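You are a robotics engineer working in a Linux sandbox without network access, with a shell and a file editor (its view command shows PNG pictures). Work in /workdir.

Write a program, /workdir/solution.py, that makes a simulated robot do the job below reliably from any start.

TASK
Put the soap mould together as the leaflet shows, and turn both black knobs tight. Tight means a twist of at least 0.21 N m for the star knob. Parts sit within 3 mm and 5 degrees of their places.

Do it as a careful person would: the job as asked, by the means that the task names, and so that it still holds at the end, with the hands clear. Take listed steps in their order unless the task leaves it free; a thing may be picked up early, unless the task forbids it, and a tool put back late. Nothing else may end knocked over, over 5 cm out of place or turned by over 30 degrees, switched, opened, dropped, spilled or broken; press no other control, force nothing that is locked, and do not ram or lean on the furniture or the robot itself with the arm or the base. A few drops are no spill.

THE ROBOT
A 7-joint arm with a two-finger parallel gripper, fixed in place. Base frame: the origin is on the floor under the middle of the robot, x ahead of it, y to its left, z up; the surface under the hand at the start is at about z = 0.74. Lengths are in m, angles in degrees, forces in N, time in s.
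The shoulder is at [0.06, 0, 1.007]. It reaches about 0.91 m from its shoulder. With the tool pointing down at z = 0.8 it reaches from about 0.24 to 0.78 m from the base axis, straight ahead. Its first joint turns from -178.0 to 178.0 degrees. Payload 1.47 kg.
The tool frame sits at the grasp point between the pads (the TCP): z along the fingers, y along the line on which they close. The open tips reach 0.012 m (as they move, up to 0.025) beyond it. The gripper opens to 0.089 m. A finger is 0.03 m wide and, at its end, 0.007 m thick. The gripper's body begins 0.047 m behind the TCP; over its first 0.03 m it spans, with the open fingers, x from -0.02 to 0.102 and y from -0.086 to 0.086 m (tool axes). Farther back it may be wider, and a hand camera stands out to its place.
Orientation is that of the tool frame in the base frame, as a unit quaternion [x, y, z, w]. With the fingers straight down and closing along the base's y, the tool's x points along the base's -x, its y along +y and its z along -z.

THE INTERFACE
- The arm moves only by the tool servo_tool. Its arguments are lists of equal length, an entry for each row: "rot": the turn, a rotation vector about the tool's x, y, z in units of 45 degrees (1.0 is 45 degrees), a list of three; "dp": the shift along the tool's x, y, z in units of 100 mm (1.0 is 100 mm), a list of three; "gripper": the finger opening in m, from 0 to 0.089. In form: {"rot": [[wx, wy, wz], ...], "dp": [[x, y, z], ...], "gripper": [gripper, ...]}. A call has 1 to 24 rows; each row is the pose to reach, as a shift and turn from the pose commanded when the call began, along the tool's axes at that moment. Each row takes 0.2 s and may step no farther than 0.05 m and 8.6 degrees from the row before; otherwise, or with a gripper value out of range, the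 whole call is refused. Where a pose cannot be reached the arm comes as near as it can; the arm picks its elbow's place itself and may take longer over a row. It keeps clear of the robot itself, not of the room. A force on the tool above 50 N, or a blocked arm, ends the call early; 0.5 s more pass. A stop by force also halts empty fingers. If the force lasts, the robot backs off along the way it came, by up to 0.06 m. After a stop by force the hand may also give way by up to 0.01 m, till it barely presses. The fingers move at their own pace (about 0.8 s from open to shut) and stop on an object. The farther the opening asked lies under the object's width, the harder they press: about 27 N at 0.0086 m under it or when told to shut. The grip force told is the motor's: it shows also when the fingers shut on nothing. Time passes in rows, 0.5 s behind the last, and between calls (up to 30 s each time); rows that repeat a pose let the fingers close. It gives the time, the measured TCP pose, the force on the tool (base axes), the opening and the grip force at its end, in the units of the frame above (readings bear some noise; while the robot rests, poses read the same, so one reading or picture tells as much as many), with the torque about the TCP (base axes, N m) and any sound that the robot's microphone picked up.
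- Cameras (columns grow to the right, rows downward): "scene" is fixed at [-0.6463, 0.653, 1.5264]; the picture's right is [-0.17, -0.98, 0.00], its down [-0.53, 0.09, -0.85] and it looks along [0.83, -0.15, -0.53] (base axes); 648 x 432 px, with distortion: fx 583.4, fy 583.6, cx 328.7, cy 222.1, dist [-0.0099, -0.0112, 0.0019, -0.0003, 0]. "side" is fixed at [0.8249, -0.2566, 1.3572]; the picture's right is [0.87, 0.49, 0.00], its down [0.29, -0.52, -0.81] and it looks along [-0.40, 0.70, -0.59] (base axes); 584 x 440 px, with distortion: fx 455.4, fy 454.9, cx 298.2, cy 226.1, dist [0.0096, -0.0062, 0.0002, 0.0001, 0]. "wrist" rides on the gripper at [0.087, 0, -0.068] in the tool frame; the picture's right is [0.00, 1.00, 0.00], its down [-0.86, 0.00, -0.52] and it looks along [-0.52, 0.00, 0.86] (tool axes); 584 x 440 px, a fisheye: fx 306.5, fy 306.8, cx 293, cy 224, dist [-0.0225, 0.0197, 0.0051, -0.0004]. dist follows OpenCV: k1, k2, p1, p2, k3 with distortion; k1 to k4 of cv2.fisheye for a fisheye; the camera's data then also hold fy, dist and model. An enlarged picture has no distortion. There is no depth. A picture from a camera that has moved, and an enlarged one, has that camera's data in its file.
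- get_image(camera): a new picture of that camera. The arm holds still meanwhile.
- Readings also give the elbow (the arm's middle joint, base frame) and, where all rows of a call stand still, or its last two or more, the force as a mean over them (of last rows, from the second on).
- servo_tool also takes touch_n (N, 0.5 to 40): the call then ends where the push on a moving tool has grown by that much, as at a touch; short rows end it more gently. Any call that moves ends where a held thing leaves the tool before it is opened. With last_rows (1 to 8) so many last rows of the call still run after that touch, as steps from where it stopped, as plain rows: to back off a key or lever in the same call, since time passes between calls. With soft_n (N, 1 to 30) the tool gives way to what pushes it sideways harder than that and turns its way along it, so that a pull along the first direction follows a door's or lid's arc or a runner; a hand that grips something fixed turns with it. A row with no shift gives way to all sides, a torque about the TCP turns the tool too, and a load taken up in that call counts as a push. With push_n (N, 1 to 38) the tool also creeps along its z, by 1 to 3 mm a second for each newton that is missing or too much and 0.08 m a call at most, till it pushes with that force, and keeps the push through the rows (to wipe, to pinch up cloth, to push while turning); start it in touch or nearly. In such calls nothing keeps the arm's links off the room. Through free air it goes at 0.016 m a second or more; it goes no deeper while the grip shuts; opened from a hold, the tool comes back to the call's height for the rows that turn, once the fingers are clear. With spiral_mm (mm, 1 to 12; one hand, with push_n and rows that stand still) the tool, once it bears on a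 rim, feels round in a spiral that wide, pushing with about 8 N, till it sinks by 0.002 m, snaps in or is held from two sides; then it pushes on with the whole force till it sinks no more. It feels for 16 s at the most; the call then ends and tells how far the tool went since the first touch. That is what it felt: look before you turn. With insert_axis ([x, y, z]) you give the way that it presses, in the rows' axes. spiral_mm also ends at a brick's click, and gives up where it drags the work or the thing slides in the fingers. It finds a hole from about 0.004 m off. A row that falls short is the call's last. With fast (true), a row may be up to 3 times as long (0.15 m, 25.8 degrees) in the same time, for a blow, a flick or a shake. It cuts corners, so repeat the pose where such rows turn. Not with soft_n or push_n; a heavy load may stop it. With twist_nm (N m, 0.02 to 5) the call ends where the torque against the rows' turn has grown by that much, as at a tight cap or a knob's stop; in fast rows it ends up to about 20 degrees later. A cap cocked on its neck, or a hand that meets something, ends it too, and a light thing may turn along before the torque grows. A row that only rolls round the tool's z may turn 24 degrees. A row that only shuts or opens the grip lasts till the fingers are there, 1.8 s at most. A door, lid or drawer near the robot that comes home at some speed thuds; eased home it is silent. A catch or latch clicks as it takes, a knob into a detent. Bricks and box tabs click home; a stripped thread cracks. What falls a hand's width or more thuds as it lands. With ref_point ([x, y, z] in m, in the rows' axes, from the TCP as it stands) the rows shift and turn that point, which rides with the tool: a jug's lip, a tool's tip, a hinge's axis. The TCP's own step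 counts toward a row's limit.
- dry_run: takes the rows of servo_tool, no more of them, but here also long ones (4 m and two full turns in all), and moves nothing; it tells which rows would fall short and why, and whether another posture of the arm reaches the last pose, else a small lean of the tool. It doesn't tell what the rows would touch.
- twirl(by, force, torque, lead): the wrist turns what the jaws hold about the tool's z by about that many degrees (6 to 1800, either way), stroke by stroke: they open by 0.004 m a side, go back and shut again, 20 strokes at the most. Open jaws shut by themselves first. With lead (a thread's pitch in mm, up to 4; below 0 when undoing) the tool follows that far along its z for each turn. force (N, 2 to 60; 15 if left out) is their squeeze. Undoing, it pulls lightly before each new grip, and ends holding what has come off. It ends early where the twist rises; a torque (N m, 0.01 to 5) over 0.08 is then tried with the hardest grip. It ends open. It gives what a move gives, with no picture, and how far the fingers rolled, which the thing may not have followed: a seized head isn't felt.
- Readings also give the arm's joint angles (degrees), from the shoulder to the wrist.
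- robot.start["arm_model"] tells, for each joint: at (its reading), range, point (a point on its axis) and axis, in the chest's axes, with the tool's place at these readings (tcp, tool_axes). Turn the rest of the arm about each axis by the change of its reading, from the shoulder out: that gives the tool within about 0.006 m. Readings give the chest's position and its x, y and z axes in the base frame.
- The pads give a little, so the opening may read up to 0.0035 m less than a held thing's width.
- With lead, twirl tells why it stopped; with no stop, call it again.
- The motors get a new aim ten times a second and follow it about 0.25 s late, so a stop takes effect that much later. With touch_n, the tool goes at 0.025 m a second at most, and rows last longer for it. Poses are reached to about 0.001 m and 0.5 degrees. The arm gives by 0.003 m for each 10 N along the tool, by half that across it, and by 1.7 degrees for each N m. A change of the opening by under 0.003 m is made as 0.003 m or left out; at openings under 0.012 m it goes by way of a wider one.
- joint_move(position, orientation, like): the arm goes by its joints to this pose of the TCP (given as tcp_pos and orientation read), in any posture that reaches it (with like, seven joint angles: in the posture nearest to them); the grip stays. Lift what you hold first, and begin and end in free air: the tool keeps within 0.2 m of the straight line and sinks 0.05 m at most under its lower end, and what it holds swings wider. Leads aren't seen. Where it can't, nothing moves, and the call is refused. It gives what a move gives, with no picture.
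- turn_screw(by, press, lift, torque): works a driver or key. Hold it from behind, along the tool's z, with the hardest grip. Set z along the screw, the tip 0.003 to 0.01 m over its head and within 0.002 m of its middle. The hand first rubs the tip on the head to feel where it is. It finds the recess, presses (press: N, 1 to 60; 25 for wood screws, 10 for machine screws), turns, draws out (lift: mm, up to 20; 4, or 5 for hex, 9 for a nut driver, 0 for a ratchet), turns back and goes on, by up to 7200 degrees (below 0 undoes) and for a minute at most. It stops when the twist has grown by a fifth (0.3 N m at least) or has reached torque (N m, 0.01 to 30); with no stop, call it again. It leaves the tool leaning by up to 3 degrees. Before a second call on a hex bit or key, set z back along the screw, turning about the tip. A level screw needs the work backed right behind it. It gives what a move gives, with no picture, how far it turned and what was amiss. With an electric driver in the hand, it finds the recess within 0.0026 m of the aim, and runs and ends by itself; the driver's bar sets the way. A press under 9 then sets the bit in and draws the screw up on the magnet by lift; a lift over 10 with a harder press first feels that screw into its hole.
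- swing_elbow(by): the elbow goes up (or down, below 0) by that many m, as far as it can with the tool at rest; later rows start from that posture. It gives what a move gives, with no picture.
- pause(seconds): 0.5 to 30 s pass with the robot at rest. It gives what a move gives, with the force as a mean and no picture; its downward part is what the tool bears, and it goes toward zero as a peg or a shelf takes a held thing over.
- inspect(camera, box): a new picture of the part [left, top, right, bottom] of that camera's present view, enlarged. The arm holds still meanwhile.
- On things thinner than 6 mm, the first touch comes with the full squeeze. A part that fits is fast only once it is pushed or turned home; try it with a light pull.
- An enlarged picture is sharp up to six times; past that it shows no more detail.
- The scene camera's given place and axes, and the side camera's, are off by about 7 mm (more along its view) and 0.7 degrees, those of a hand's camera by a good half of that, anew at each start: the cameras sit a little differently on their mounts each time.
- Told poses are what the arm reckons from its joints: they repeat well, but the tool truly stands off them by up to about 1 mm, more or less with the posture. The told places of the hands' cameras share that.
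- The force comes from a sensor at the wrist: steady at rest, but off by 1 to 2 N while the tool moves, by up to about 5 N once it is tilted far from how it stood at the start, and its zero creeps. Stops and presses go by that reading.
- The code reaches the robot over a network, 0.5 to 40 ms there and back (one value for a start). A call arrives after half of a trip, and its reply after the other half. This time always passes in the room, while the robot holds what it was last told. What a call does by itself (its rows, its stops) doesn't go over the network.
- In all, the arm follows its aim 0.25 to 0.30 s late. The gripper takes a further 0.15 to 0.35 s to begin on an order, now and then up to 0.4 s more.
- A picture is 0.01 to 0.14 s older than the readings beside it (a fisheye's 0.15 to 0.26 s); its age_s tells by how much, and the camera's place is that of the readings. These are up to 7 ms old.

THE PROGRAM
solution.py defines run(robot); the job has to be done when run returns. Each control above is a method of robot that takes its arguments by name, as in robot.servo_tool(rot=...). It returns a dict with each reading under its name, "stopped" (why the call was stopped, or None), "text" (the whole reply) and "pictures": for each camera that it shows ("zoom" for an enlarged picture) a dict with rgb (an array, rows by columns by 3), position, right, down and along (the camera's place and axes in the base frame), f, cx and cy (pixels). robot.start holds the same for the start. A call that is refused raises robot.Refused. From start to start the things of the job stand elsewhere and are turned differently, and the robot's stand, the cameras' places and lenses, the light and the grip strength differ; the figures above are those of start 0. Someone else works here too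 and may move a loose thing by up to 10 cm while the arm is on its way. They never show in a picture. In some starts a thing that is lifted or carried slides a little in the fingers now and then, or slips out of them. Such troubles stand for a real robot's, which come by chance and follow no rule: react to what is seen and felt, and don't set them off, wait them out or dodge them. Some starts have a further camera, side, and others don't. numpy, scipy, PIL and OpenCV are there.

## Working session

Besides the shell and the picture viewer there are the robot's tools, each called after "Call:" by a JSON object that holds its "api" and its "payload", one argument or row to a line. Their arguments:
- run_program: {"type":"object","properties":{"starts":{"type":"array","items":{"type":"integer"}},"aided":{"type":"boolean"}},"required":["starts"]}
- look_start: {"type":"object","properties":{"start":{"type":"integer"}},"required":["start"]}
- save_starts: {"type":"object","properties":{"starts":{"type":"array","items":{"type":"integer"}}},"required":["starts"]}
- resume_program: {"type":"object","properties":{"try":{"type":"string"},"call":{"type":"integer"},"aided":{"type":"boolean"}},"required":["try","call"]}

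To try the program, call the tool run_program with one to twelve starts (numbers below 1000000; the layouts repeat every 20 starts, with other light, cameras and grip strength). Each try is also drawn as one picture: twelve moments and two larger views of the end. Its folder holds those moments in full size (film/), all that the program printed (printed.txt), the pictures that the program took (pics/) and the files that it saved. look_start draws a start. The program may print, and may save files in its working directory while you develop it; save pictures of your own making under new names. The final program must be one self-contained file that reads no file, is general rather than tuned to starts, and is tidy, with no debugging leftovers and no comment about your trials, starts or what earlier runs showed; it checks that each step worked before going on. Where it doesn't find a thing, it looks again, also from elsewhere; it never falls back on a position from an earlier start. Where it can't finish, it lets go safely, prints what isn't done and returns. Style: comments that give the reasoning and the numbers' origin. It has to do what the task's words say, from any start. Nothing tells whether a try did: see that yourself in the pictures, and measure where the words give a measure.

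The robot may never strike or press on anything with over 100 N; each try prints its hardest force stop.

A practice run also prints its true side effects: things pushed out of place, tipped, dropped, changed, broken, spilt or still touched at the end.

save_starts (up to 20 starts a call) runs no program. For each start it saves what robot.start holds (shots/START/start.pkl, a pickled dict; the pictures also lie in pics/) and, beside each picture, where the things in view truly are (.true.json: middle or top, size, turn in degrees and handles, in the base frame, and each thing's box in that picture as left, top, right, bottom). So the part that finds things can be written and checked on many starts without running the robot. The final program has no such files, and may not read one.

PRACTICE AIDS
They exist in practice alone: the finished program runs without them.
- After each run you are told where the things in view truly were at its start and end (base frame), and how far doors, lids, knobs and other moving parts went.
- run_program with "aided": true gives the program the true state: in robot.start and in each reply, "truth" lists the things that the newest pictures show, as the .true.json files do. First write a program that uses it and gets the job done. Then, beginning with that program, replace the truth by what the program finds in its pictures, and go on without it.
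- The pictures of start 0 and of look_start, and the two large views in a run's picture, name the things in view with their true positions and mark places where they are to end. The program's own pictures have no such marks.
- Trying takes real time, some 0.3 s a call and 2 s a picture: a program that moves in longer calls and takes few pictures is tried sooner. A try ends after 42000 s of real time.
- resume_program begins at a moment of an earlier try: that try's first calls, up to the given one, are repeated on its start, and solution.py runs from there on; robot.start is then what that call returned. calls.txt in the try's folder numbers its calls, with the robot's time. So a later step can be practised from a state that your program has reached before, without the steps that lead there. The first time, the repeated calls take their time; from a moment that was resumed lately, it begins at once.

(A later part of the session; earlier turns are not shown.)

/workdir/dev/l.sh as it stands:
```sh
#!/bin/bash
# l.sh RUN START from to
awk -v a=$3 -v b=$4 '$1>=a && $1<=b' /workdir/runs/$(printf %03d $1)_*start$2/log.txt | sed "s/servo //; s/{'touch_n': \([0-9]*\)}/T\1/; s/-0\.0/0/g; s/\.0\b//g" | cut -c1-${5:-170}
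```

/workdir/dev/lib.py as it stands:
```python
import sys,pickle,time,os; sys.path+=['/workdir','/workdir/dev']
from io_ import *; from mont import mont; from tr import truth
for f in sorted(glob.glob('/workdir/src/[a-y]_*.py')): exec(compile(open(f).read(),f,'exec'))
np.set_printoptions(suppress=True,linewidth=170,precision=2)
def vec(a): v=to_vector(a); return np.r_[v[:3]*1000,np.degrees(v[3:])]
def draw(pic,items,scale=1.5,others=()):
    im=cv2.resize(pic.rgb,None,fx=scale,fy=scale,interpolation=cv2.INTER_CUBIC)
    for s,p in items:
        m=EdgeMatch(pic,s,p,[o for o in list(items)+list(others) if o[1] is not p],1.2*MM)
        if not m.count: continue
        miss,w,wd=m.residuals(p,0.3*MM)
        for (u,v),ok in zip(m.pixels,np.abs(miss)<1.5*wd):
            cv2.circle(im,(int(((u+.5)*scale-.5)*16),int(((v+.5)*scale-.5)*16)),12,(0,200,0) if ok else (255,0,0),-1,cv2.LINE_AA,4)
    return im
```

Call:
{"api": "run_program", "payload": {
  "starts": [20,22,23,27,28,21,24,25,26,30],
  "aided": true
}}

```text
start 20: the program ran to its end; ended at 856 s after 339 calls; force stops 0; side effects: none; picture: runs/027_start20/film.png
truly, at the start (base frame, m): soap mould plate middle [0.4, 0.4, 0.789], turned 126.0 degrees; mould side board middle [0.143, 0.705, 0.775], turned 49.0 degrees; mould end board middle [0.644, 0.305, 0.772], turned 53.0 degrees; mould divider middle [0.689, 0.271, 0.772], turned 53.0 degrees; mould side board middle [0.196, 0.659, 0.775], turned 49.0 degrees; mould end board middle [0.734, 0.238, 0.772], turned 53.0 degrees; mould divider middle [0.779, 0.204, 0.772], turned 53.0 degrees; wooden clamp bar middle [0.19, 0.56, 0.759], turned 53.0 degrees; star knob middle [0.594, 0.179, 0.754], turned -37.0 degrees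; star knob middle [0.675, 0.12, 0.754], turned -37.0 degrees; first soap mould tray middle [0.2, 0.656, 0.749], turned -41.0 degrees
truly, at the end (base frame, m): soap mould plate middle [0.4, 0.4, 0.789], turned 126.0 degrees; mould side board middle [0.436, 0.428, 0.782], turned 126.0 degrees; mould end board middle [0.351, 0.468, 0.785], turned 36.0 degrees; mould divider middle [0.384, 0.423, 0.785], turned 36.0 degrees; mould side board middle [0.363, 0.374, 0.782], turned 126.0 degrees; mould end board middle [0.449, 0.334, 0.785], turned 36.0 degrees; mould divider middle [0.416, 0.378, 0.785], turned 36.0 degrees; wooden clamp bar middle [0.4, 0.4, 0.82], turned 126.0 degrees; star knob middle [0.466, 0.31, 0.836], turned 18.0 degrees; star knob middle [0.333, 0.49, 0.836], turned 13.0 degrees; first soap mould tray middle [0.2, 0.655, 0.749], turned -41.0 degrees; soap mould leaflet middle [0.675, 0.648, 0.873], turned -47.0 degrees; second soap mould tray middle [0.683, 0.213, 0.749], turned -37.0 degrees
truly, parts that move: gift box lid turns from 0 (shut) to 115 (open) degrees: 110 at the start, 110 to 110 on the way, 110 at the end

start 22: the program ran to its end; ended at 1030 s after 584 calls; force stops 0; side effects: none; picture: runs/027_start22/film.png
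truly, at the start (base frame, m): soap mould plate middle [0.352, 0.515, 0.789], turned -44.0 degrees; mould side board middle [0.078, 0.752, 0.775], turned 48.0 degrees; mould end board middle [0.505, 0.356, 0.772], turned 43.0 degrees; mould divider middle [0.543, 0.315, 0.772], turned 43.0 degrees; mould side board middle [0.13, 0.705, 0.775], turned 48.0 degrees; mould end board middle [0.581, 0.274, 0.772], turned 43.0 degrees; mould divider middle [0.619, 0.233, 0.772], turned 43.0 degrees; wooden clamp bar middle [0.186, 0.655, 0.759], turned 48.0 degrees; star knob middle [0.434, 0.241, 0.754], turned -47.0 degrees; star knob middle [0.502, 0.168, 0.754], turned -47.0 degrees
truly, at the end (base frame, m): soap mould plate middle [0.35, 0.513, 0.789], turned -46.0 degrees; mould side board middle [0.381, 0.545, 0.782], turned 134.0 degrees; mould end board middle [0.407, 0.454, 0.785], turned 44.0 degrees; mould divider middle [0.33, 0.532, 0.785], turned 45.0 degrees; mould side board middle [0.317, 0.482, 0.782], turned 134.0 degrees; mould end board middle [0.291, 0.572, 0.785], turned 44.0 degrees; mould divider middle [0.369, 0.494, 0.785], turned 45.0 degrees; wooden clamp bar middle [0.349, 0.513, 0.82], turned 135.0 degrees; star knob middle [0.428, 0.433, 0.836], turned -34.0 degrees; star knob middle [0.461, 0.39, 0.749], turned 4.0 degrees; second soap mould tray middle [0.526, 0.259, 0.749], turned -47.0 degrees; soap mould leaflet middle [0.594, 0.697, 0.873], turned -52.0 degrees
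truly, parts that move: gift box lid turns from 0 (shut) to 115 (open) degrees: 110 at the start, 110 to 110 on the way, 110 at the end

start 23: the program ran to its end; ended at 874 s after 365 calls; force stops 0; side effects: none; picture: runs/027_start23/film.png
truly, at the start (base frame, m): soap mould plate middle [0.489, -0.061, 0.789], turned -169.0 degrees; mould side board middle [0.48, 0.37, 0.775], turned 0.0 degrees; mould end board middle [0.53, -0.21, 0.772], turned 0.0 degrees; mould divider middle [0.53, -0.266, 0.772], turned 0.0 degrees; mould side board middle [0.48, 0.3, 0.775], turned 0.0 degrees; mould end board middle [0.53, -0.322, 0.772], turned 0.0 degrees; mould divider middle [0.53, -0.378, 0.772], turned 0.0 degrees; wooden clamp bar middle [0.387, 0.165, 0.758], turned -148.0 degrees; star knob middle [0.4, -0.245, 0.754], turned -90.0 degrees; star knob middle [0.4, -0.345, 0.754], turned -90.0 degrees; first soap mould tray middle [0.48, 0.295, 0.749], turned -90.0 degrees
truly, at the end (base frame, m): soap mould plate middle [0.489, -0.061, 0.789], turned -170.0 degrees; mould side board middle [0.497, -0.106, 0.782], turned 10.0 degrees; mould end board middle [0.57, -0.047, 0.785], turned -80.0 degrees; mould divider middle [0.461, -0.067, 0.785], turned -80.0 degrees; mould side board middle [0.481, -0.017, 0.782], turned 10.0 degrees; mould end board middle [0.407, -0.077, 0.785], turned -80.0 degrees; mould divider middle [0.515, -0.056, 0.785], turned -80.0 degrees; wooden clamp bar middle [0.488, -0.062, 0.82], turned -170.0 degrees; star knob middle [0.599, -0.041, 0.836], turned 23.0 degrees; star knob middle [0.378, -0.081, 0.836], turned -38.0 degrees; second soap mould tray middle [0.48, -0.295, 0.749], turned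 -90.0 degrees; soap mould leaflet middle [0.78, 0.0, 0.873], turned -90.0 degrees; first soap mould tray middle [0.48, 0.295, 0.749], turned -90.0 degrees

start 27: the program ran to its end; ended at 765 s after 287 calls; force stops 0; side effects: none; picture: runs/027_start27/film.png
truly, at the start (base frame, m): soap mould plate middle [0.32, 0.399, 0.789], turned -95.0 degrees; mould side board middle [0.073, 0.729, 0.775], turned 36.0 degrees; mould end board middle [0.495, 0.249, 0.772], turned 45.0 degrees; mould divider middle [0.534, 0.21, 0.772], turned 45.0 degrees; mould side board middle [0.114, 0.673, 0.775], turned 36.0 degrees; mould end board middle [0.574, 0.17, 0.772], turned 45.0 degrees; mould divider middle [0.614, 0.131, 0.772], turned 45.0 degrees; wooden clamp bar middle [0.115, 0.569, 0.759], turned 28.0 degrees; star knob middle [0.428, 0.133, 0.754], turned -45.0 degrees; star knob middle [0.499, 0.062, 0.754], turned -45.0 degrees; first soap mould tray middle [0.117, 0.669, 0.749], turned -54.0 degrees
truly, at the end (base frame, m): soap mould plate middle [0.32, 0.399, 0.789], turned -95.0 degrees; mould side board middle [0.275, 0.402, 0.782], turned 85.0 degrees; mould end board middle [0.313, 0.316, 0.785], turned -5.0 degrees; mould divider middle [0.318, 0.371, 0.785], turned -5.0 degrees; mould side board middle [0.365, 0.394, 0.782], turned 85.0 degrees; mould end board middle [0.328, 0.48, 0.785], turned -5.0 degrees; mould divider middle [0.323, 0.426, 0.785], turned -5.0 degrees; wooden clamp bar middle [0.32, 0.399, 0.82], turned 85.0 degrees; star knob middle [0.309, 0.287, 0.836], turned -86.0 degrees; star knob middle [0.33, 0.51, 0.836], turned -22.0 degrees; soap mould leaflet middle [0.62, 0.523, 0.873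], turned -37.0 degrees; second soap mould tray middle [0.521, 0.153, 0.749], turned -45.0 degrees; first soap mould tray middle [0.117, 0.669, 0.749], turned -54.0 degrees
truly, parts that move: gift box lid turns from 0 (shut) to 115 (open) degrees: 110 at the start, 110 to 110 on the way, 110 at the end

start 28: the program ran to its end; ended at 917 s after 371 calls; force stops 0; side effects: none; picture: runs/027_start28/film.png
truly, at the start (base frame, m): soap mould plate middle [0.506, 0.037, 0.789], turned -7.0 degrees; mould side board middle [0.516, 0.375, 0.775], turned 2.0 degrees; mould end board middle [0.493, -0.244, 0.772], turned 19.0 degrees; mould divider middle [0.511, -0.296, 0.772], turned 19.0 degrees; mould side board middle [0.518, 0.305, 0.775], turned 2.0 degrees; mould end board middle [0.529, -0.349, 0.772], turned 19.0 degrees; mould divider middle [0.548, -0.402, 0.772], turned 19.0 degrees; wooden clamp bar middle [0.485, 0.183, 0.759], turned -169.0 degrees; star knob middle [0.381, -0.319, 0.754], turned -71.0 degrees; star knob middle [0.414, -0.414, 0.754], turned -71.0 degrees; second soap mould tray middle [0.473, -0.34, 0.749], turned -71.0 degrees
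truly, at the end (base frame, m): soap mould plate middle [0.506, 0.037, 0.789], turned -7.0 degrees; mould side board middle [0.501, -0.008, 0.782], turned -7.0 degrees; mould end board middle [0.589, 0.028, 0.785], turned 83.0 degrees; mould divider middle [0.48, 0.04, 0.785], turned 83.0 degrees; mould side board middle [0.512, 0.082, 0.782], turned -7.0 degrees; mould end board middle [0.424, 0.046, 0.785], turned 83.0 degrees; mould divider middle [0.534, 0.034, 0.785], turned 83.0 degrees; wooden clamp bar middle [0.507, 0.037, 0.82], turned 173.0 degrees; star knob middle [0.394, 0.049, 0.836], turned -117.0 degrees; star knob middle [0.617, 0.024, 0.836], turned -53.0 degrees; soap mould leaflet middle [0.813, 0.025, 0.873], turned -91.0 degrees; first soap mould tray middle [0.518, 0.3, 0.749], turned -88.0 degrees; second soap mould tray middle [0.473, -0.34, 0.749], turned -71.0 degrees

start 21: the program ran to its end; ended at 760 s after 415 calls; force stops 0; side effects: none; picture: runs/027_start21/film.png
truly, at the start (base frame, m): soap mould plate middle [0.457, 0.417, 0.789], turned -123.0 degrees; mould side board middle [0.186, 0.64, 0.775], turned 38.0 degrees; mould end board middle [0.613, 0.214, 0.772], turned 51.0 degrees; mould divider middle [0.656, 0.178, 0.772], turned 51.0 degrees; mould side board middle [0.229, 0.585, 0.775], turned 38.0 degrees; mould end board middle [0.7, 0.143, 0.772], turned 51.0 degrees; mould divider middle [0.743, 0.107, 0.772], turned 51.0 degrees; wooden clamp bar middle [0.126, 0.679, 0.747], turned -143.0 degrees; star knob middle [0.558, 0.091, 0.754], turned -39.0 degrees; star knob middle [0.635, 0.028, 0.754], turned -39.0 degrees; first soap mould tray middle [0.232, 0.581, 0.749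], turned -52.0 degrees
truly, at the end (base frame, m): soap mould plate middle [0.456, 0.417, 0.789], turned -123.0 degrees; mould side board middle [0.419, 0.442, 0.782], turned 57.0 degrees; mould end board middle [0.502, 0.486, 0.785], turned -34.0 degrees; mould divider middle [0.472, 0.44, 0.785], turned -33.0 degrees; mould side board middle [0.494, 0.392, 0.782], turned 57.0 degrees; mould end board middle [0.411, 0.347, 0.785], turned -34.0 degrees; mould divider middle [0.441, 0.394, 0.785], turned -33.0 degrees; wooden clamp bar middle [0.457, 0.416, 0.82], turned 57.0 degrees; star knob middle [0.395, 0.324, 0.836], turned -50.0 degrees; star knob middle [0.695, 0.097, 0.76], turned -108.0 degrees; first soap mould tray middle [0.232, 0.581, 0.749], turned -52.0 degrees; gift box middle [-0.177, 0.799, 0.885], turned 45.0 degrees; gift box lid middle [-0.232, 0.854, 0.977], turned to 110.0 degrees (shut 0.0, open 115.0)
truly, parts that move: gift box lid turns from 0 (shut) to 115 (open) degrees: 110 at the start, 110 to 110 on the way, 110 at the end

start 24: the program ran to its end; ended at 892 s after 344 calls; force stops 0; side effects: none; picture: runs/027_start24/film.png
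truly, at the start (base frame, m): soap mould plate middle [0.441, 0.36, 0.789], turned -153.0 degrees; mould side board middle [0.141, 0.586, 0.775], turned 54.0 degrees; mould end board middle [0.619, 0.185, 0.772], turned 34.0 degrees; mould divider middle [0.65, 0.138, 0.772], turned 34.0 degrees; mould side board middle [0.198, 0.545, 0.775], turned 54.0 degrees; mould end board middle [0.681, 0.091, 0.772], turned 34.0 degrees; mould divider middle [0.712, 0.045, 0.772], turned 34.0 degrees; wooden clamp bar middle [0.253, 0.44, 0.759], turned -121.0 degrees; star knob middle [0.53, 0.083, 0.754], turned -56.0 degrees; star knob middle [0.585, 0.0, 0.754], turned -56.0 degrees; second soap mould tray middle [0.624, 0.086, 0.749], turned -56.0 degrees
truly, at the end (base frame, m): soap mould plate middle [0.441, 0.36, 0.789], turned -153.0 degrees; mould side board middle [0.462, 0.321, 0.782], turned 27.0 degrees; mould end board middle [0.514, 0.399, 0.785], turned 118.0 degrees; mould divider middle [0.417, 0.349, 0.785], turned 118.0 degrees; mould side board middle [0.42, 0.401, 0.782], turned 27.0 degrees; mould end board middle [0.367, 0.323, 0.785], turned 118.0 degrees; mould divider middle [0.465, 0.374, 0.785], turned 118.0 degrees; wooden clamp bar middle [0.44, 0.36, 0.82], turned -152.0 degrees; star knob middle [0.54, 0.412, 0.836], turned -27.0 degrees; star knob middle [0.342, 0.309, 0.836], turned -30.0 degrees; soap mould leaflet middle [0.683, 0.537, 0.873], turned -36.0 degrees; second soap mould tray middle [0.624, 0.086, 0.749], turned -56.0 degrees; first soap mould tray middle [0.202, 0.542, 0.749], turned -36.0 degrees
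truly, parts that move: gift box lid turns from 0 (shut) to 115 (open) degrees: 110 at the start, 110 to 110 on the way, 110 at the end

start 25: the program ran to its end; ended at 854 s after 339 calls; force stops 0; side effects: none; picture: runs/027_start25/film.png
truly, at the start (base frame, m): soap mould plate middle [0.46, 0.387, 0.789], turned -110.0 degrees; mould side board middle [0.156, 0.633, 0.775], turned 42.0 degrees; mould end board middle [0.589, 0.26, 0.772], turned 43.0 degrees; mould divider middle [0.627, 0.22, 0.772], turned 43.0 degrees; mould side board middle [0.203, 0.581, 0.775], turned 42.0 degrees; mould end board middle [0.666, 0.179, 0.772], turned 43.0 degrees; mould divider middle [0.704, 0.138, 0.772], turned 43.0 degrees; wooden clamp bar middle [0.253, 0.526, 0.759], turned 42.0 degrees; star knob middle [0.518, 0.146, 0.754], turned -47.0 degrees; star knob middle [0.587, 0.073, 0.754], turned -47.0 degrees; first soap mould tray middle [0.206, 0.578, 0.749], turned -48.0 degrees
truly, at the end (base frame, m): soap mould plate middle [0.46, 0.387, 0.789], turned -110.0 degrees; mould side board middle [0.503, 0.372, 0.782], turned 70.0 degrees; mould end board middle [0.489, 0.465, 0.785], turned -20.0 degrees; mould divider middle [0.47, 0.414, 0.785], turned -20.0 degrees; mould side board middle [0.418, 0.403, 0.782], turned 70.0 degrees; mould end board middle [0.432, 0.309, 0.785], turned -20.0 degrees; mould divider middle [0.451, 0.361, 0.785], turned -20.0 degrees; wooden clamp bar middle [0.461, 0.388, 0.82], turned 70.0 degrees; star knob middle [0.498, 0.492, 0.836], turned -158.0 degrees; star knob middle [0.421, 0.282, 0.836], turned -44.0 degrees; second soap mould tray middle [0.611, 0.164, 0.749], turned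 -47.0 degrees; soap mould leaflet middle [0.7, 0.593, 0.873], turned -53.0 degrees; first soap mould tray middle [0.206, 0.578, 0.749], turned -48.0 degrees

start 26: the program ran to its end; ended at 738 s after 413 calls; force stops 0; side effects: none; picture: runs/027_start26/film.png
truly, at the start (base frame, m): soap mould plate middle [0.504, 0.382, 0.789], turned 16.0 degrees; mould side board middle [0.239, 0.673, 0.775], turned 32.0 degrees; mould end board middle [0.703, 0.221, 0.772], turned 49.0 degrees; mould divider middle [0.745, 0.184, 0.772], turned 49.0 degrees; mould side board middle [0.276, 0.614, 0.775], turned 32.0 degrees; mould end board middle [0.787, 0.147, 0.772], turned 49.0 degrees; mould divider middle [0.83, 0.111, 0.772], turned 49.0 degrees; wooden clamp bar middle [0.315, 0.55, 0.759], turned 32.0 degrees; star knob middle [0.644, 0.1, 0.754], turned -41.0 degrees; star knob middle [0.719, 0.034, 0.754], turned -41.0 degrees
truly, at the end (base frame, m): soap mould plate middle [0.504, 0.382, 0.789], turned 16.0 degrees; mould side board middle [0.517, 0.34, 0.782], turned 16.0 degrees; mould end board middle [0.584, 0.405, 0.785], turned 106.0 degrees; mould divider middle [0.53, 0.39, 0.785], turned 106.0 degrees; mould side board middle [0.492, 0.426, 0.782], turned 16.0 degrees; mould end board middle [0.424, 0.359, 0.785], turned 106.0 degrees; mould divider middle [0.477, 0.375, 0.785], turned 106.0 degrees; wooden clamp bar middle [0.504, 0.382, 0.82], turned 16.0 degrees; star knob middle [0.396, 0.352, 0.836], turned -28.0 degrees; star knob middle [0.71, 0.147, 0.76], turned -124.0 degrees; first soap mould tray middle [0.278, 0.61, 0.749], turned -58.0 degrees; gift box middle [-0.106, 0.799, 0.885], turned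 45.0 degrees; gift box lid middle [-0.161, 0.854, 0.977], turned to 110.0 degrees (shut 0.0, open 115.0)
truly, parts that move: gift box lid turns from 0 (shut) to 115 (open) degrees: 110 at the start, 110 to 110 on the way, 110 at the end

start 30: the program ran to its end; ended at 891 s after 342 calls; force stops 0; side effects: none; picture: runs/027_start30/film.png
truly, at the start (base frame, m): soap mould plate middle [0.531, 0.077, 0.789], turned -5.0 degrees; mould side board middle [0.438, 0.405, 0.775], turned 3.0 degrees; mould end board middle [0.487, -0.147, 0.772], turned 19.0 degrees; mould divider middle [0.505, -0.2, 0.772], turned 19.0 degrees; mould side board middle [0.442, 0.335, 0.775], turned 3.0 degrees; mould end board middle [0.523, -0.253, 0.772], turned 19.0 degrees; mould divider middle [0.541, -0.306, 0.772], turned 19.0 degrees; wooden clamp bar middle [0.515, 0.233, 0.758], turned -16.0 degrees; star knob middle [0.375, -0.222, 0.754], turned -71.0 degrees; star knob middle [0.407, -0.317, 0.754], turned -71.0 degrees; second soap mould tray middle [0.467, -0.244, 0.749], turned -71.0 degrees; soap mould leaflet middle [0.782, 0.167, 0.873], turned -88.0 degrees
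truly, at the end (base frame, m): soap mould plate middle [0.531, 0.077, 0.789], turned -5.0 degrees; mould side board middle [0.528, 0.033, 0.782], turned -5.0 degrees; mould end board middle [0.615, 0.071, 0.785], turned 85.0 degrees; mould divider middle [0.559, 0.075, 0.785], turned 85.0 degrees; mould side board middle [0.535, 0.122, 0.782], turned -5.0 degrees; mould end board middle [0.449, 0.084, 0.785], turned 86.0 degrees; mould divider middle [0.505, 0.08, 0.785], turned 85.0 degrees; wooden clamp bar middle [0.531, 0.078, 0.82], turned -5.0 degrees; star knob middle [0.419, 0.086, 0.836], turned -61.0 degrees; star knob middle [0.642, 0.068, 0.836], turned -58.0 degrees; first soap mould tray middle [0.442, 0.33, 0.749], turned -87.0 degrees; soap mould leaflet middle [0.782, 0.167, 0.873], turned -88.0 degrees; second soap mould tray middle [0.467, -0.244, 0.749], turned -71.0 degrees
```

```bash
cd /workdir; for s in 20 22 23 27 28 21 24 25 26 30; do echo == $s; n=$(grep 'NOTE drop' runs/027_start$s/log.txt | cut -d' ' -f1); dev/l.sh 27 $s $n 999 120 | grep 'TRUE star\|PRINT' | grep -v 'None$\|PUT\|NOTE drop\|slipped\|836\]' | sed 's/PRINT //; s/NOTE //; s/Trouble with the knob//' | head -24; done
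```

```text
== 20
201   TRUE star knob [624 109 754] 4 180
208 confirm_knob [623.3 108.7 751.7] ('[624.9 107.6 753.5]', 180, -153)
233 set_down [679 163 760.1] hand [140.1 -26.9 0] az 15
249 : it had to be rolled over.
255   TRUE star knob [665 179 754] 11 0
262 confirm_knob [593.7 181.5 752.1] ('[595.3 178.3 753.5]', 0, 0)
302 confirm_knob [663.5 180.5 752.4] ('[665.5 178.5 753.7]', 0, 0)
339 The mould is together and both knobs are tight.
== 22
220   TRUE star knob [461 390 749] 4 0
229 confirm_knob [434.2 240.7 752.2] ('[434.5 241.9 753.7]', 0, 0)
269 confirm_knob [459.1 393.4 768.3] ('[461.8 391 748.9]', 0, 0)
286 : the hand met something beside it.
300 confirm_knob [460.8 391 768] ('[461.4 391.2 749.3]', 0, 0)
320 : the hand met something beside it.
334 confirm_knob [460.2 391 767.6] ('[461.8 390.8 749.5]', 0, 0)
351 : the hand met something beside it.
365 confirm_knob [460.8 390.8 767.8] ('[461.6 390.8 749.2]', 0, 0)
384 : the hand met something beside it.
399 confirm_knob [460.2 390.7 768.1] ('[461.5 390.9 749]', 0, 0)
419 : the hand met something beside it.
433 confirm_knob [460.3 390.7 767.3] ('[461.9 390.8 748.8]', 0, 0)
450 : the hand met something beside it.
464 confirm_knob [460.9 391 768] ('[461.8 390.8 749.4]', 0, 0)
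482 : the hand met something beside it.
496 confirm_knob [460 391 767.3] ('[461.6 390.8 749.4]', 0, 0)
514 : the hand met something beside it.
528 confirm_knob [460.1 391 767.5] ('[463.3 391.9 746.9]', 0, 0)
546 : the hand met something beside it.
560 confirm_knob [460.1 391.1 767.2] ('[462.4 391.2 748.8]', 0, 0)
577 : the hand met something beside it.
584 Stopped, as the knob failed 10 times. Not done: knob.
== 23
204   TRUE star knob [460 -193 758] -102 166
213 confirm_knob [398.8 -345.9 752.7] ('[400.5 -346 752.9]', 0, 0)
255 confirm_knob [460.5 -195.6 752.1] ('[460.8 -194.8 755.7]', 168, 89)
279 set_down [411.2 -266.1 760.1] hand [9.9 -25.8 0] az -37
295 : it had to be rolled over.
299   TRUE star knob [432 -257 754] -37 0
309 confirm_knob [433.2 -256.5 751.9] ('[432.1 -258.3 753]', 0, 0)
314   TRUE star knob [397 -218 754] -27 0
315 : it is no longer where it was.
329 confirm_knob [398 -216.9 751.9] ('[397 -219.3 753.2]', 0, 0)
365 The mould is together and both knobs are tight.
== 27
198   TRUE star knob [404 185 755] -37 3
207 confirm_knob [428.1 131 752.7] ('[428.4 131.5 753.1]', 0, 0)
249 confirm_knob [405.4 182.9 752.7] ('[404.8 183.4 753.6]', 0, 0)
287 The mould is together and both knobs are tight.
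== 28
203   TRUE star knob [407 -351 754] -70 180
210 confirm_knob [408.2 -352.1 751.8] ('[407.4 -351.4 755.2]', 179, -118)
234   TRUE star knob [439 -287 754] -73 0
235 set_down [414 -157.4 760.1] hand [-19.7 -24.6 -0.1] az -24
250 : it had to be rolled over.
254   TRUE star knob [440 -165 749] -74 0
263 confirm_knob [439.2 -164.4 768.5] ('[442.2 -165 746.9]', 0, 0)
303 confirm_knob [441 -288.9 753.1] ('[440.3 -286.6 753.3]', 0, 0)
322 : the hand met something beside it.
334 confirm_knob [441.8 -286.4 751.7] ('[440.9 -287.4 754.5]', 0, 0)
371 The mould is together and both knobs are tight.
== 21
230   TRUE star knob [552 91 754] -53 0
230   TRUE star knob [695 97 760] -108 90
237 confirm_knob [550.9 92.7 766.4] ('[551.9 90.8 753.8]', 0, 0)
415 Stopped, as no knob is in sight. Not done: knob.
== 24
206   TRUE star knob [566 35 754] -157 180
215 confirm_knob [589.2 0.1 752] ('[586.3 0.7 753.5]', 0, 0)
257 confirm_knob [560.7 43.2 766.5] ('[567 35.2 752.3]', 180, 1)
282 set_down [441.3 182.3 760.1] hand [30 -26.3 0] az 26
296 : it had to be rolled over.
300   TRUE star knob [466 200 749] -28 0
310 confirm_knob [466.3 199.5 756.2] ('[467.3 201.2 748.6]', 0, 0)
344 The mould is together and both knobs are tight.
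== 25
197   TRUE star knob [544 136 754] 151 180
206 confirm_knob [589.1 72.4 752.1] ('[587.8 73.7 753.1]', 0, 0)
248 confirm_knob [539.7 142.7 766.7] ('[545.6 136.1 752.5]', 180, -135)
273 set_down [294.4 384.7 760.1] hand [110.1 -27.3 0] az 59
287 : it had to be rolled over.
291   TRUE star knob [285 408 749] -124 0
304 confirm_knob [285.5 406.8 769.8] ('[285.3 407.6 749]', 0, 0)
339 The mould is together and both knobs are tight.
== 26
221   TRUE star knob [710 147 760] -124 90
228 confirm_knob [644.6 99.8 753.5] ('[643.6 100.6 753.4]', 0, 0)
413 Stopped, as no knob is in sight. Not done: knob.
== 30
202   TRUE star knob [447 -190 754] -95 180
211 confirm_knob [447.8 -190.4 751.5] ('[448.8 -190.4 756.4]', 180, -143)
238 set_down [403.6 -59.5 760.1] hand [-9.8 -26.4 0] az -10
252 : it had to be rolled over.
256   TRUE star knob [432 -61 749] -64 0
265 confirm_knob [431 -62.3 756.1] ('[431.6 -62.8 748.3]', 0, 0)
308 confirm_knob [375.4 -217.3 765.8] ('[374.5 -221.3 754.4]', 0, 0)
342 The mould is together and both knobs are tight.
```

```bash
cd /workdir; dev/l.sh 27 22 276 286 190; dev/l.sh 27 22 307 320 190 | grep -v ' fit'; dev/l.sh 27 28 310 322 190 | grep -v ' fit'; python3 dev/show.py runs/027_start22 3 500 271:raw 274:raw 305:raw
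```

```text
276 M take 3  t603 [460.7 390.3 808] F [-0.3 1.2 0] Tz0.01 w44 g0 j24/81 
277 M take 11 T5 t606 [460.8 391.1 775.9] F [-0.6 0.4 0.8] Tz0.01 w44 g0 j23/82 !! stopped in row 11: TOUCH
278 M drag_clear<take 3  t607 [460.9 391.3 775.8] F [-1.2 -0.1 3.6] Tz02 w44.3 g1 j23/82 
279 M drag_clear<take 5  t608 [461.1 390.4 815.9] F [-0.4 1 0] Tz0 w44 g0 j24/80 
281   fit drag_clear<take knob 0.98 n100 d [0 -0.1 -0.1 0.1 0.2 0] @ [460.9 390.4 749] 34.5
282 M drag<drag_clear 22  t614 [460.6 390.4 821.9] F [0.1 1.1 -0.4] Tz0.01 w0 g23 j36/-4 
283 M drag<drag_clear 15 T3 t616 [460.5 390.4 799.4] F [-0.7 0.4 0.2] Tz0.03 w0 g23 j35/-3 !! stopped in row 10: TOUCH
284 M drag<drag_clear 1  t617 [460.7 390.8 799.3] F [-1 0 2.8] Tz0.05 w0 g23 j35/-3 
285 M drag<drag_clear 5 T8 t618 [461.6 391.9 799] F [-0.1 0.6 1.7] Tz0.02 w0 g23 j35/-4 !! stopped in row 3: TOUCH
286 M drag<drag_clear 2  t619 [461.9 392.1 827.3] F [-0.4 0.8 0] Tz0 w0 g22 j36/-4 
286 PRINT Trouble with the knob: the hand met something beside it.
308 M take 3  t646 [461.2 390.8 807.3] F [-0.6 0.8 0] Tz0.01 w44 g0 j117/98 
309 M take 10 T5 t649 [461.4 390.9 775.2] F [-1.4 0.9 2.2] Tz0.01 w44 g0 j119/96 !! stopped in row 10: TOUCH
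310 M drag_clear<take 3  t650 [462.5 391.1 774.8] F [-0.8 0.5 4.2] Tz0.01 w44.3 g1 j119/96 
311 M drag_clear<take 5  t652 [460.6 391.1 814.8] F [-0.7 0.6 0.1] Tz0.01 w44 g0 j115/98 
314 M drag<drag_clear 8  t654 [461.5 390.5 1030.1] F [-0.7 0.9 -0.3] Tz0 w0 g23 j101/106 
315 M drag<drag_clear joint 0 {'position': [0.3467434282336622, 0.2788874438984934, 1.03], 'like': [44.31251258942075, -20, 0, 120, 0, 80, 0], 'orientation': [0.9261587856840072, 0.377133800
316 M drag<drag_clear 12  t660 [461.4 390.1 822.3] F [-0.7 1.2 -0.5] Tz0.01 w0 g23 j6/42 
317 M drag<drag_clear 15 T3 t663 [461.6 390.8 799] F [-0.7 0.7 0.1] Tz0 w0 g23 j6/42 !! stopped in row 10: TOUCH
318 M drag<drag_clear 1  t663 [461.6 391 798.8] F [-2 -0.3 3] Tz0.05 w0 g23 j6/42 
319 M drag<drag_clear 5 T8 t665 [456.4 389.6 798.6] F [-1.7 -1 3.4] Tz0.03 w0 g23 j6/42 !! stopped in row 5: TOUCH
320 M drag<drag_clear 2  t666 [456.5 390.5 826.9] F [-0.7 0.8 -0.3] Tz0 w0 g23 j6/42 
320 PRINT Trouble with the knob: the hand met something beside it.
310 M take 3  t657 [440.3 -287.6 812] F [-0.6 0 0.6] Tz01 w43.7 g0 j117/-22 
311 M take 11 T5 t660 [440.7 -286.3 775.3] F [-0.7 0.1 0.7] Tz01 w43.7 g0 j122/-26 !! stopped in row 11: TOUCH
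312 M drag_clear<take 3  t661 [440.6 -286.5 775.1] F [-1.8 1.2 5] Tz0.06 w44.1 g0 j122/-26 
313 M drag_clear<take 5  t663 [439.9 -286.5 815.2] F [-0.7 -0.1 0.5] Tz01 w43.7 g0 j115/-22 
316 M drag<drag_clear 8  t665 [441 -287.1 1030.4] F [-0.8 -0.3 0.4] Tz01 w0 g19 j85/-10 
317 M drag<drag_clear joint 0 {'position': [0.37945585349708083, -0.24072382031236722, 1.03], 'like': [-37.02161996403886, -20, 0, 120, 0, 80, 0], 'orientation': [0.9482637725289709, -0.3174
318 M drag<drag_clear 19  t673 [440.2 -285 826.7] F [-0.3 -0.1 0.1] Tz01 w0 g19 j-2/95 
319 M drag<drag_clear 15 T3 t677 [440.3 -285.8 788.5] F [-0.2 0 0.6] Tz0 w0 g19 j-3/94 !! stopped in row 15: TOUCH
320 M drag<drag_clear 1  t677 [440.4 -285.9 788.4] F [-1.6 1 4.9] Tz01 w0 g20 j-3/94 
321 M drag<drag_clear 5 T8 t678 [437.6 -288.9 788.1] F [-2.8 -1.3 4.8] Tz03 w0 g19 j-3/94 !! stopped in row 3: TOUCH
322 M drag<drag_clear 2  t680 [438.1 -287.3 816.1] F [-0.8 0 0.4] Tz01 w0 g19 j-3/94 
322 PRINT Trouble with the knob: the hand met something beside it.Traceback (most recent call last):
  File "/workdir/dev/show.py", line 25, in <module>
    p,items=getpic(run,int(a.split(':')[0]))
            ~~~~~~^^^^^^^^^^^^^^^^^^^^^^^^^^
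  File "/workdir/dev/show.py", line 11, in getpic
    p=Picture(load(picmap(run)[call])); mine=[f for f in fits if f[0]==call]
                   ~~~~~~~~~~~^^^^^^
KeyError: 305
```

View /workdir/tmp/m.png

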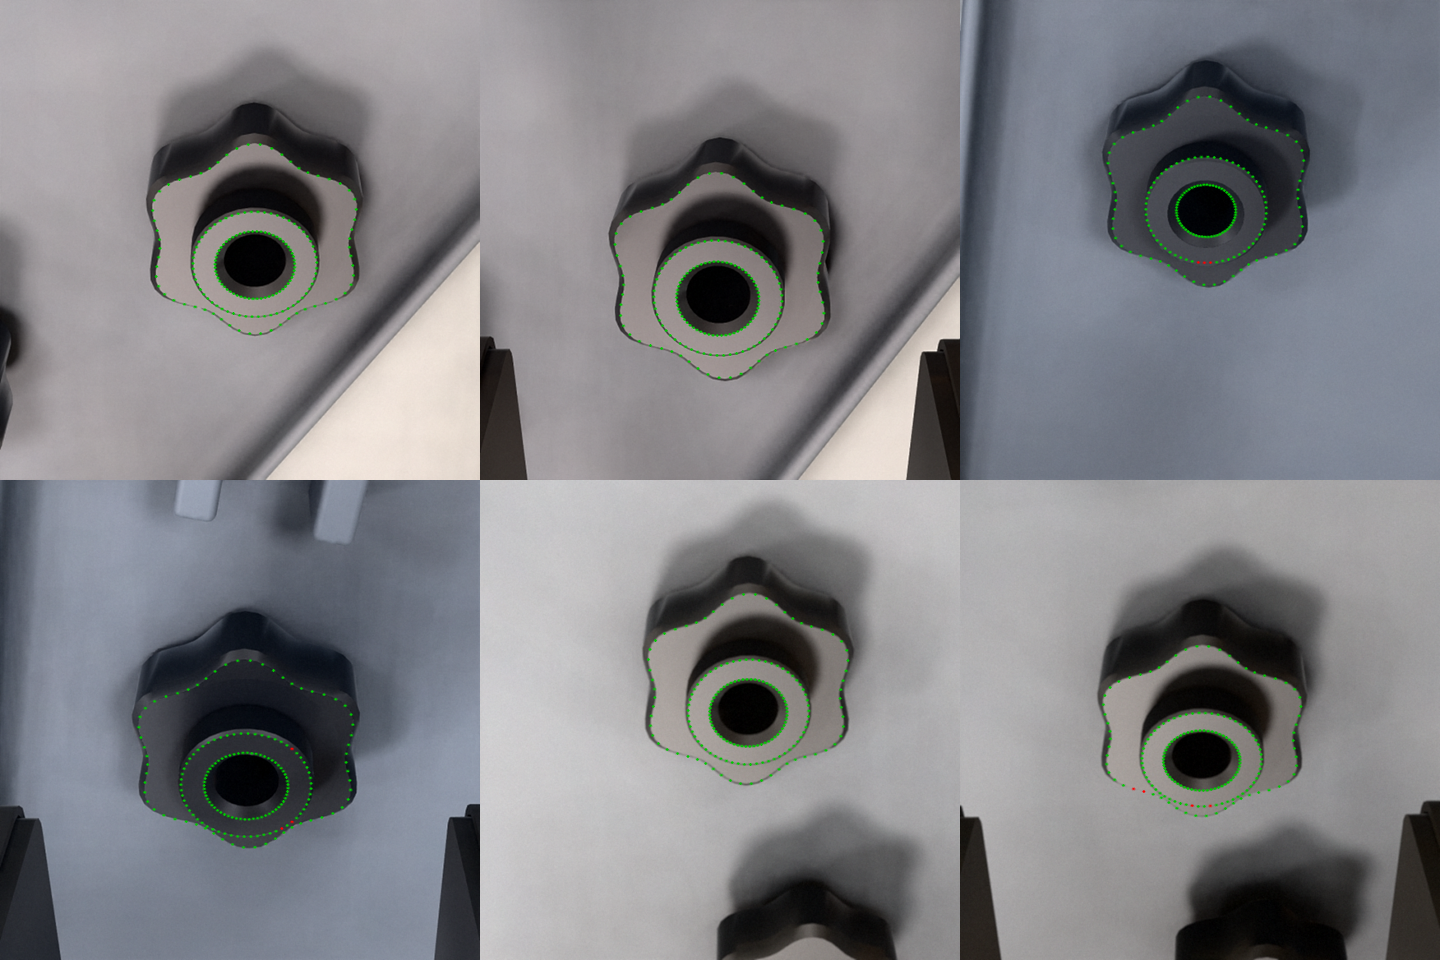

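```bash
cd /workdir && dev/l.sh 27 21 275 300 170 | grep 'find\|PRINT' | head -14; dev/l.sh 27 26 262 285 170 | grep 'find\|PRINT' | head -10; python3 dev/show.py runs/027_start22 2 600 271:raw 274:raw
```

```text
275 PRINT NOTE confirm_knob [670 110.1 822.2] None
276 PRINT NOTE confirm_knob [579.2 186 822.4] None
278   find hints<search_at knob 0.63 n100[694.7 99.2 752.7]39/1 0.62 n100[625.9 233.9 750.1]50/1 0.62 n100[707.2 166.4 750.7]54/1
278   find hints<search_at knob 0.69 n100[687.2 104 767.1]45/1 0.67 n100[630.7 160.3 767.1]51/0 0.63 n100[660.4 196.1 766.3]40/1
278   find hints<search_at knob 0.64 n100[646.3 133.3 840.3]38/1 0.58 n100[682.9 159.4 838.5]52/1 0.52 n100[586.2 242 839.1]54/1
278   find hints<search_at knob 0.63 n100[673 125.9 821.1]37/1 0.61 n100[576.1 205.6 820.8]48/1 0.57 n100[694.7 153.9 821.8]52/0
279 PRINT NOTE confirm_knob [625.9 233.9 750.1] None
280 PRINT NOTE confirm_knob [630.7 160.3 767.1] None
281 PRINT NOTE confirm_knob [576.1 205.6 820.8] None
282 PRINT NOTE confirm_knob [660.4 196.1 766.3] None
284   find hints<search_at knob 0.66 n100[698 91.1 751.4]42/1 0.59 n100[750 130.6 752.3]9/1 0.55 n100[631.7 226.1 752.5]37/1
284   find hints<search_at knob 0.64 n100[692.5 90.3 765.7]43/1 0.61 n100[381.4 113.7 767.4]55/1 0.52 n100[707.7 147.5 765.7]42/0
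284   find hints<search_at knob 0.66 n100[663.5 86.7 839.1]12/0 0.59 n100[412.8 104.9 838.4]27/1 0.55 n100[621.3 131.6 840.9]40/0
284   find hints<search_at knob 0.64 n100[670.2 87.4 822.5]8/1 0.53 n100[405 107 820.7]25/1 0.52 n100[626.1 136.5 822]47/0
262 PRINT NOTE confirm_knob [713.3 146.4 765.8] None
263 PRINT NOTE confirm_knob [677.7 138 839.4] None
264 PRINT NOTE confirm_knob [808 89.2 752] None
265 PRINT NOTE confirm_knob [738 128.1 822.2] None
267   find hints<search_at knob 0.61 n100[708.4 144.3 751.7]21/0 0.61 n100[795 170.8 751.3]53/0 0.60 n100[716.2 240.3 749.9]50/1
267   find hints<search_at knob 0.56 n100[703.9 147.7 765.9]22/0 0.55 n100[680.3 204.1 765.5]6/1 0.54 n100[792.4 103.5 766.1]53/1
267   find hints<search_at knob 0.93 n61[397.3 349.1 839.5]2/1 0.70 n100[751.1 179.4 839.5]33/0 0.59 n100[726.7 151.2 839.7]45/0
267   find hints<search_at knob 0.72 n100[761.4 177.5 822.9]43/1 0.61 n100[761.3 123.9 821.3]51/1 0.60 n100[722 201.1 820.8]23/1
268 PRINT NOTE confirm_knob [716.2 240.3 749.9] None
269 PRINT NOTE confirm_knob [761.4 177.5 822.9] None
```

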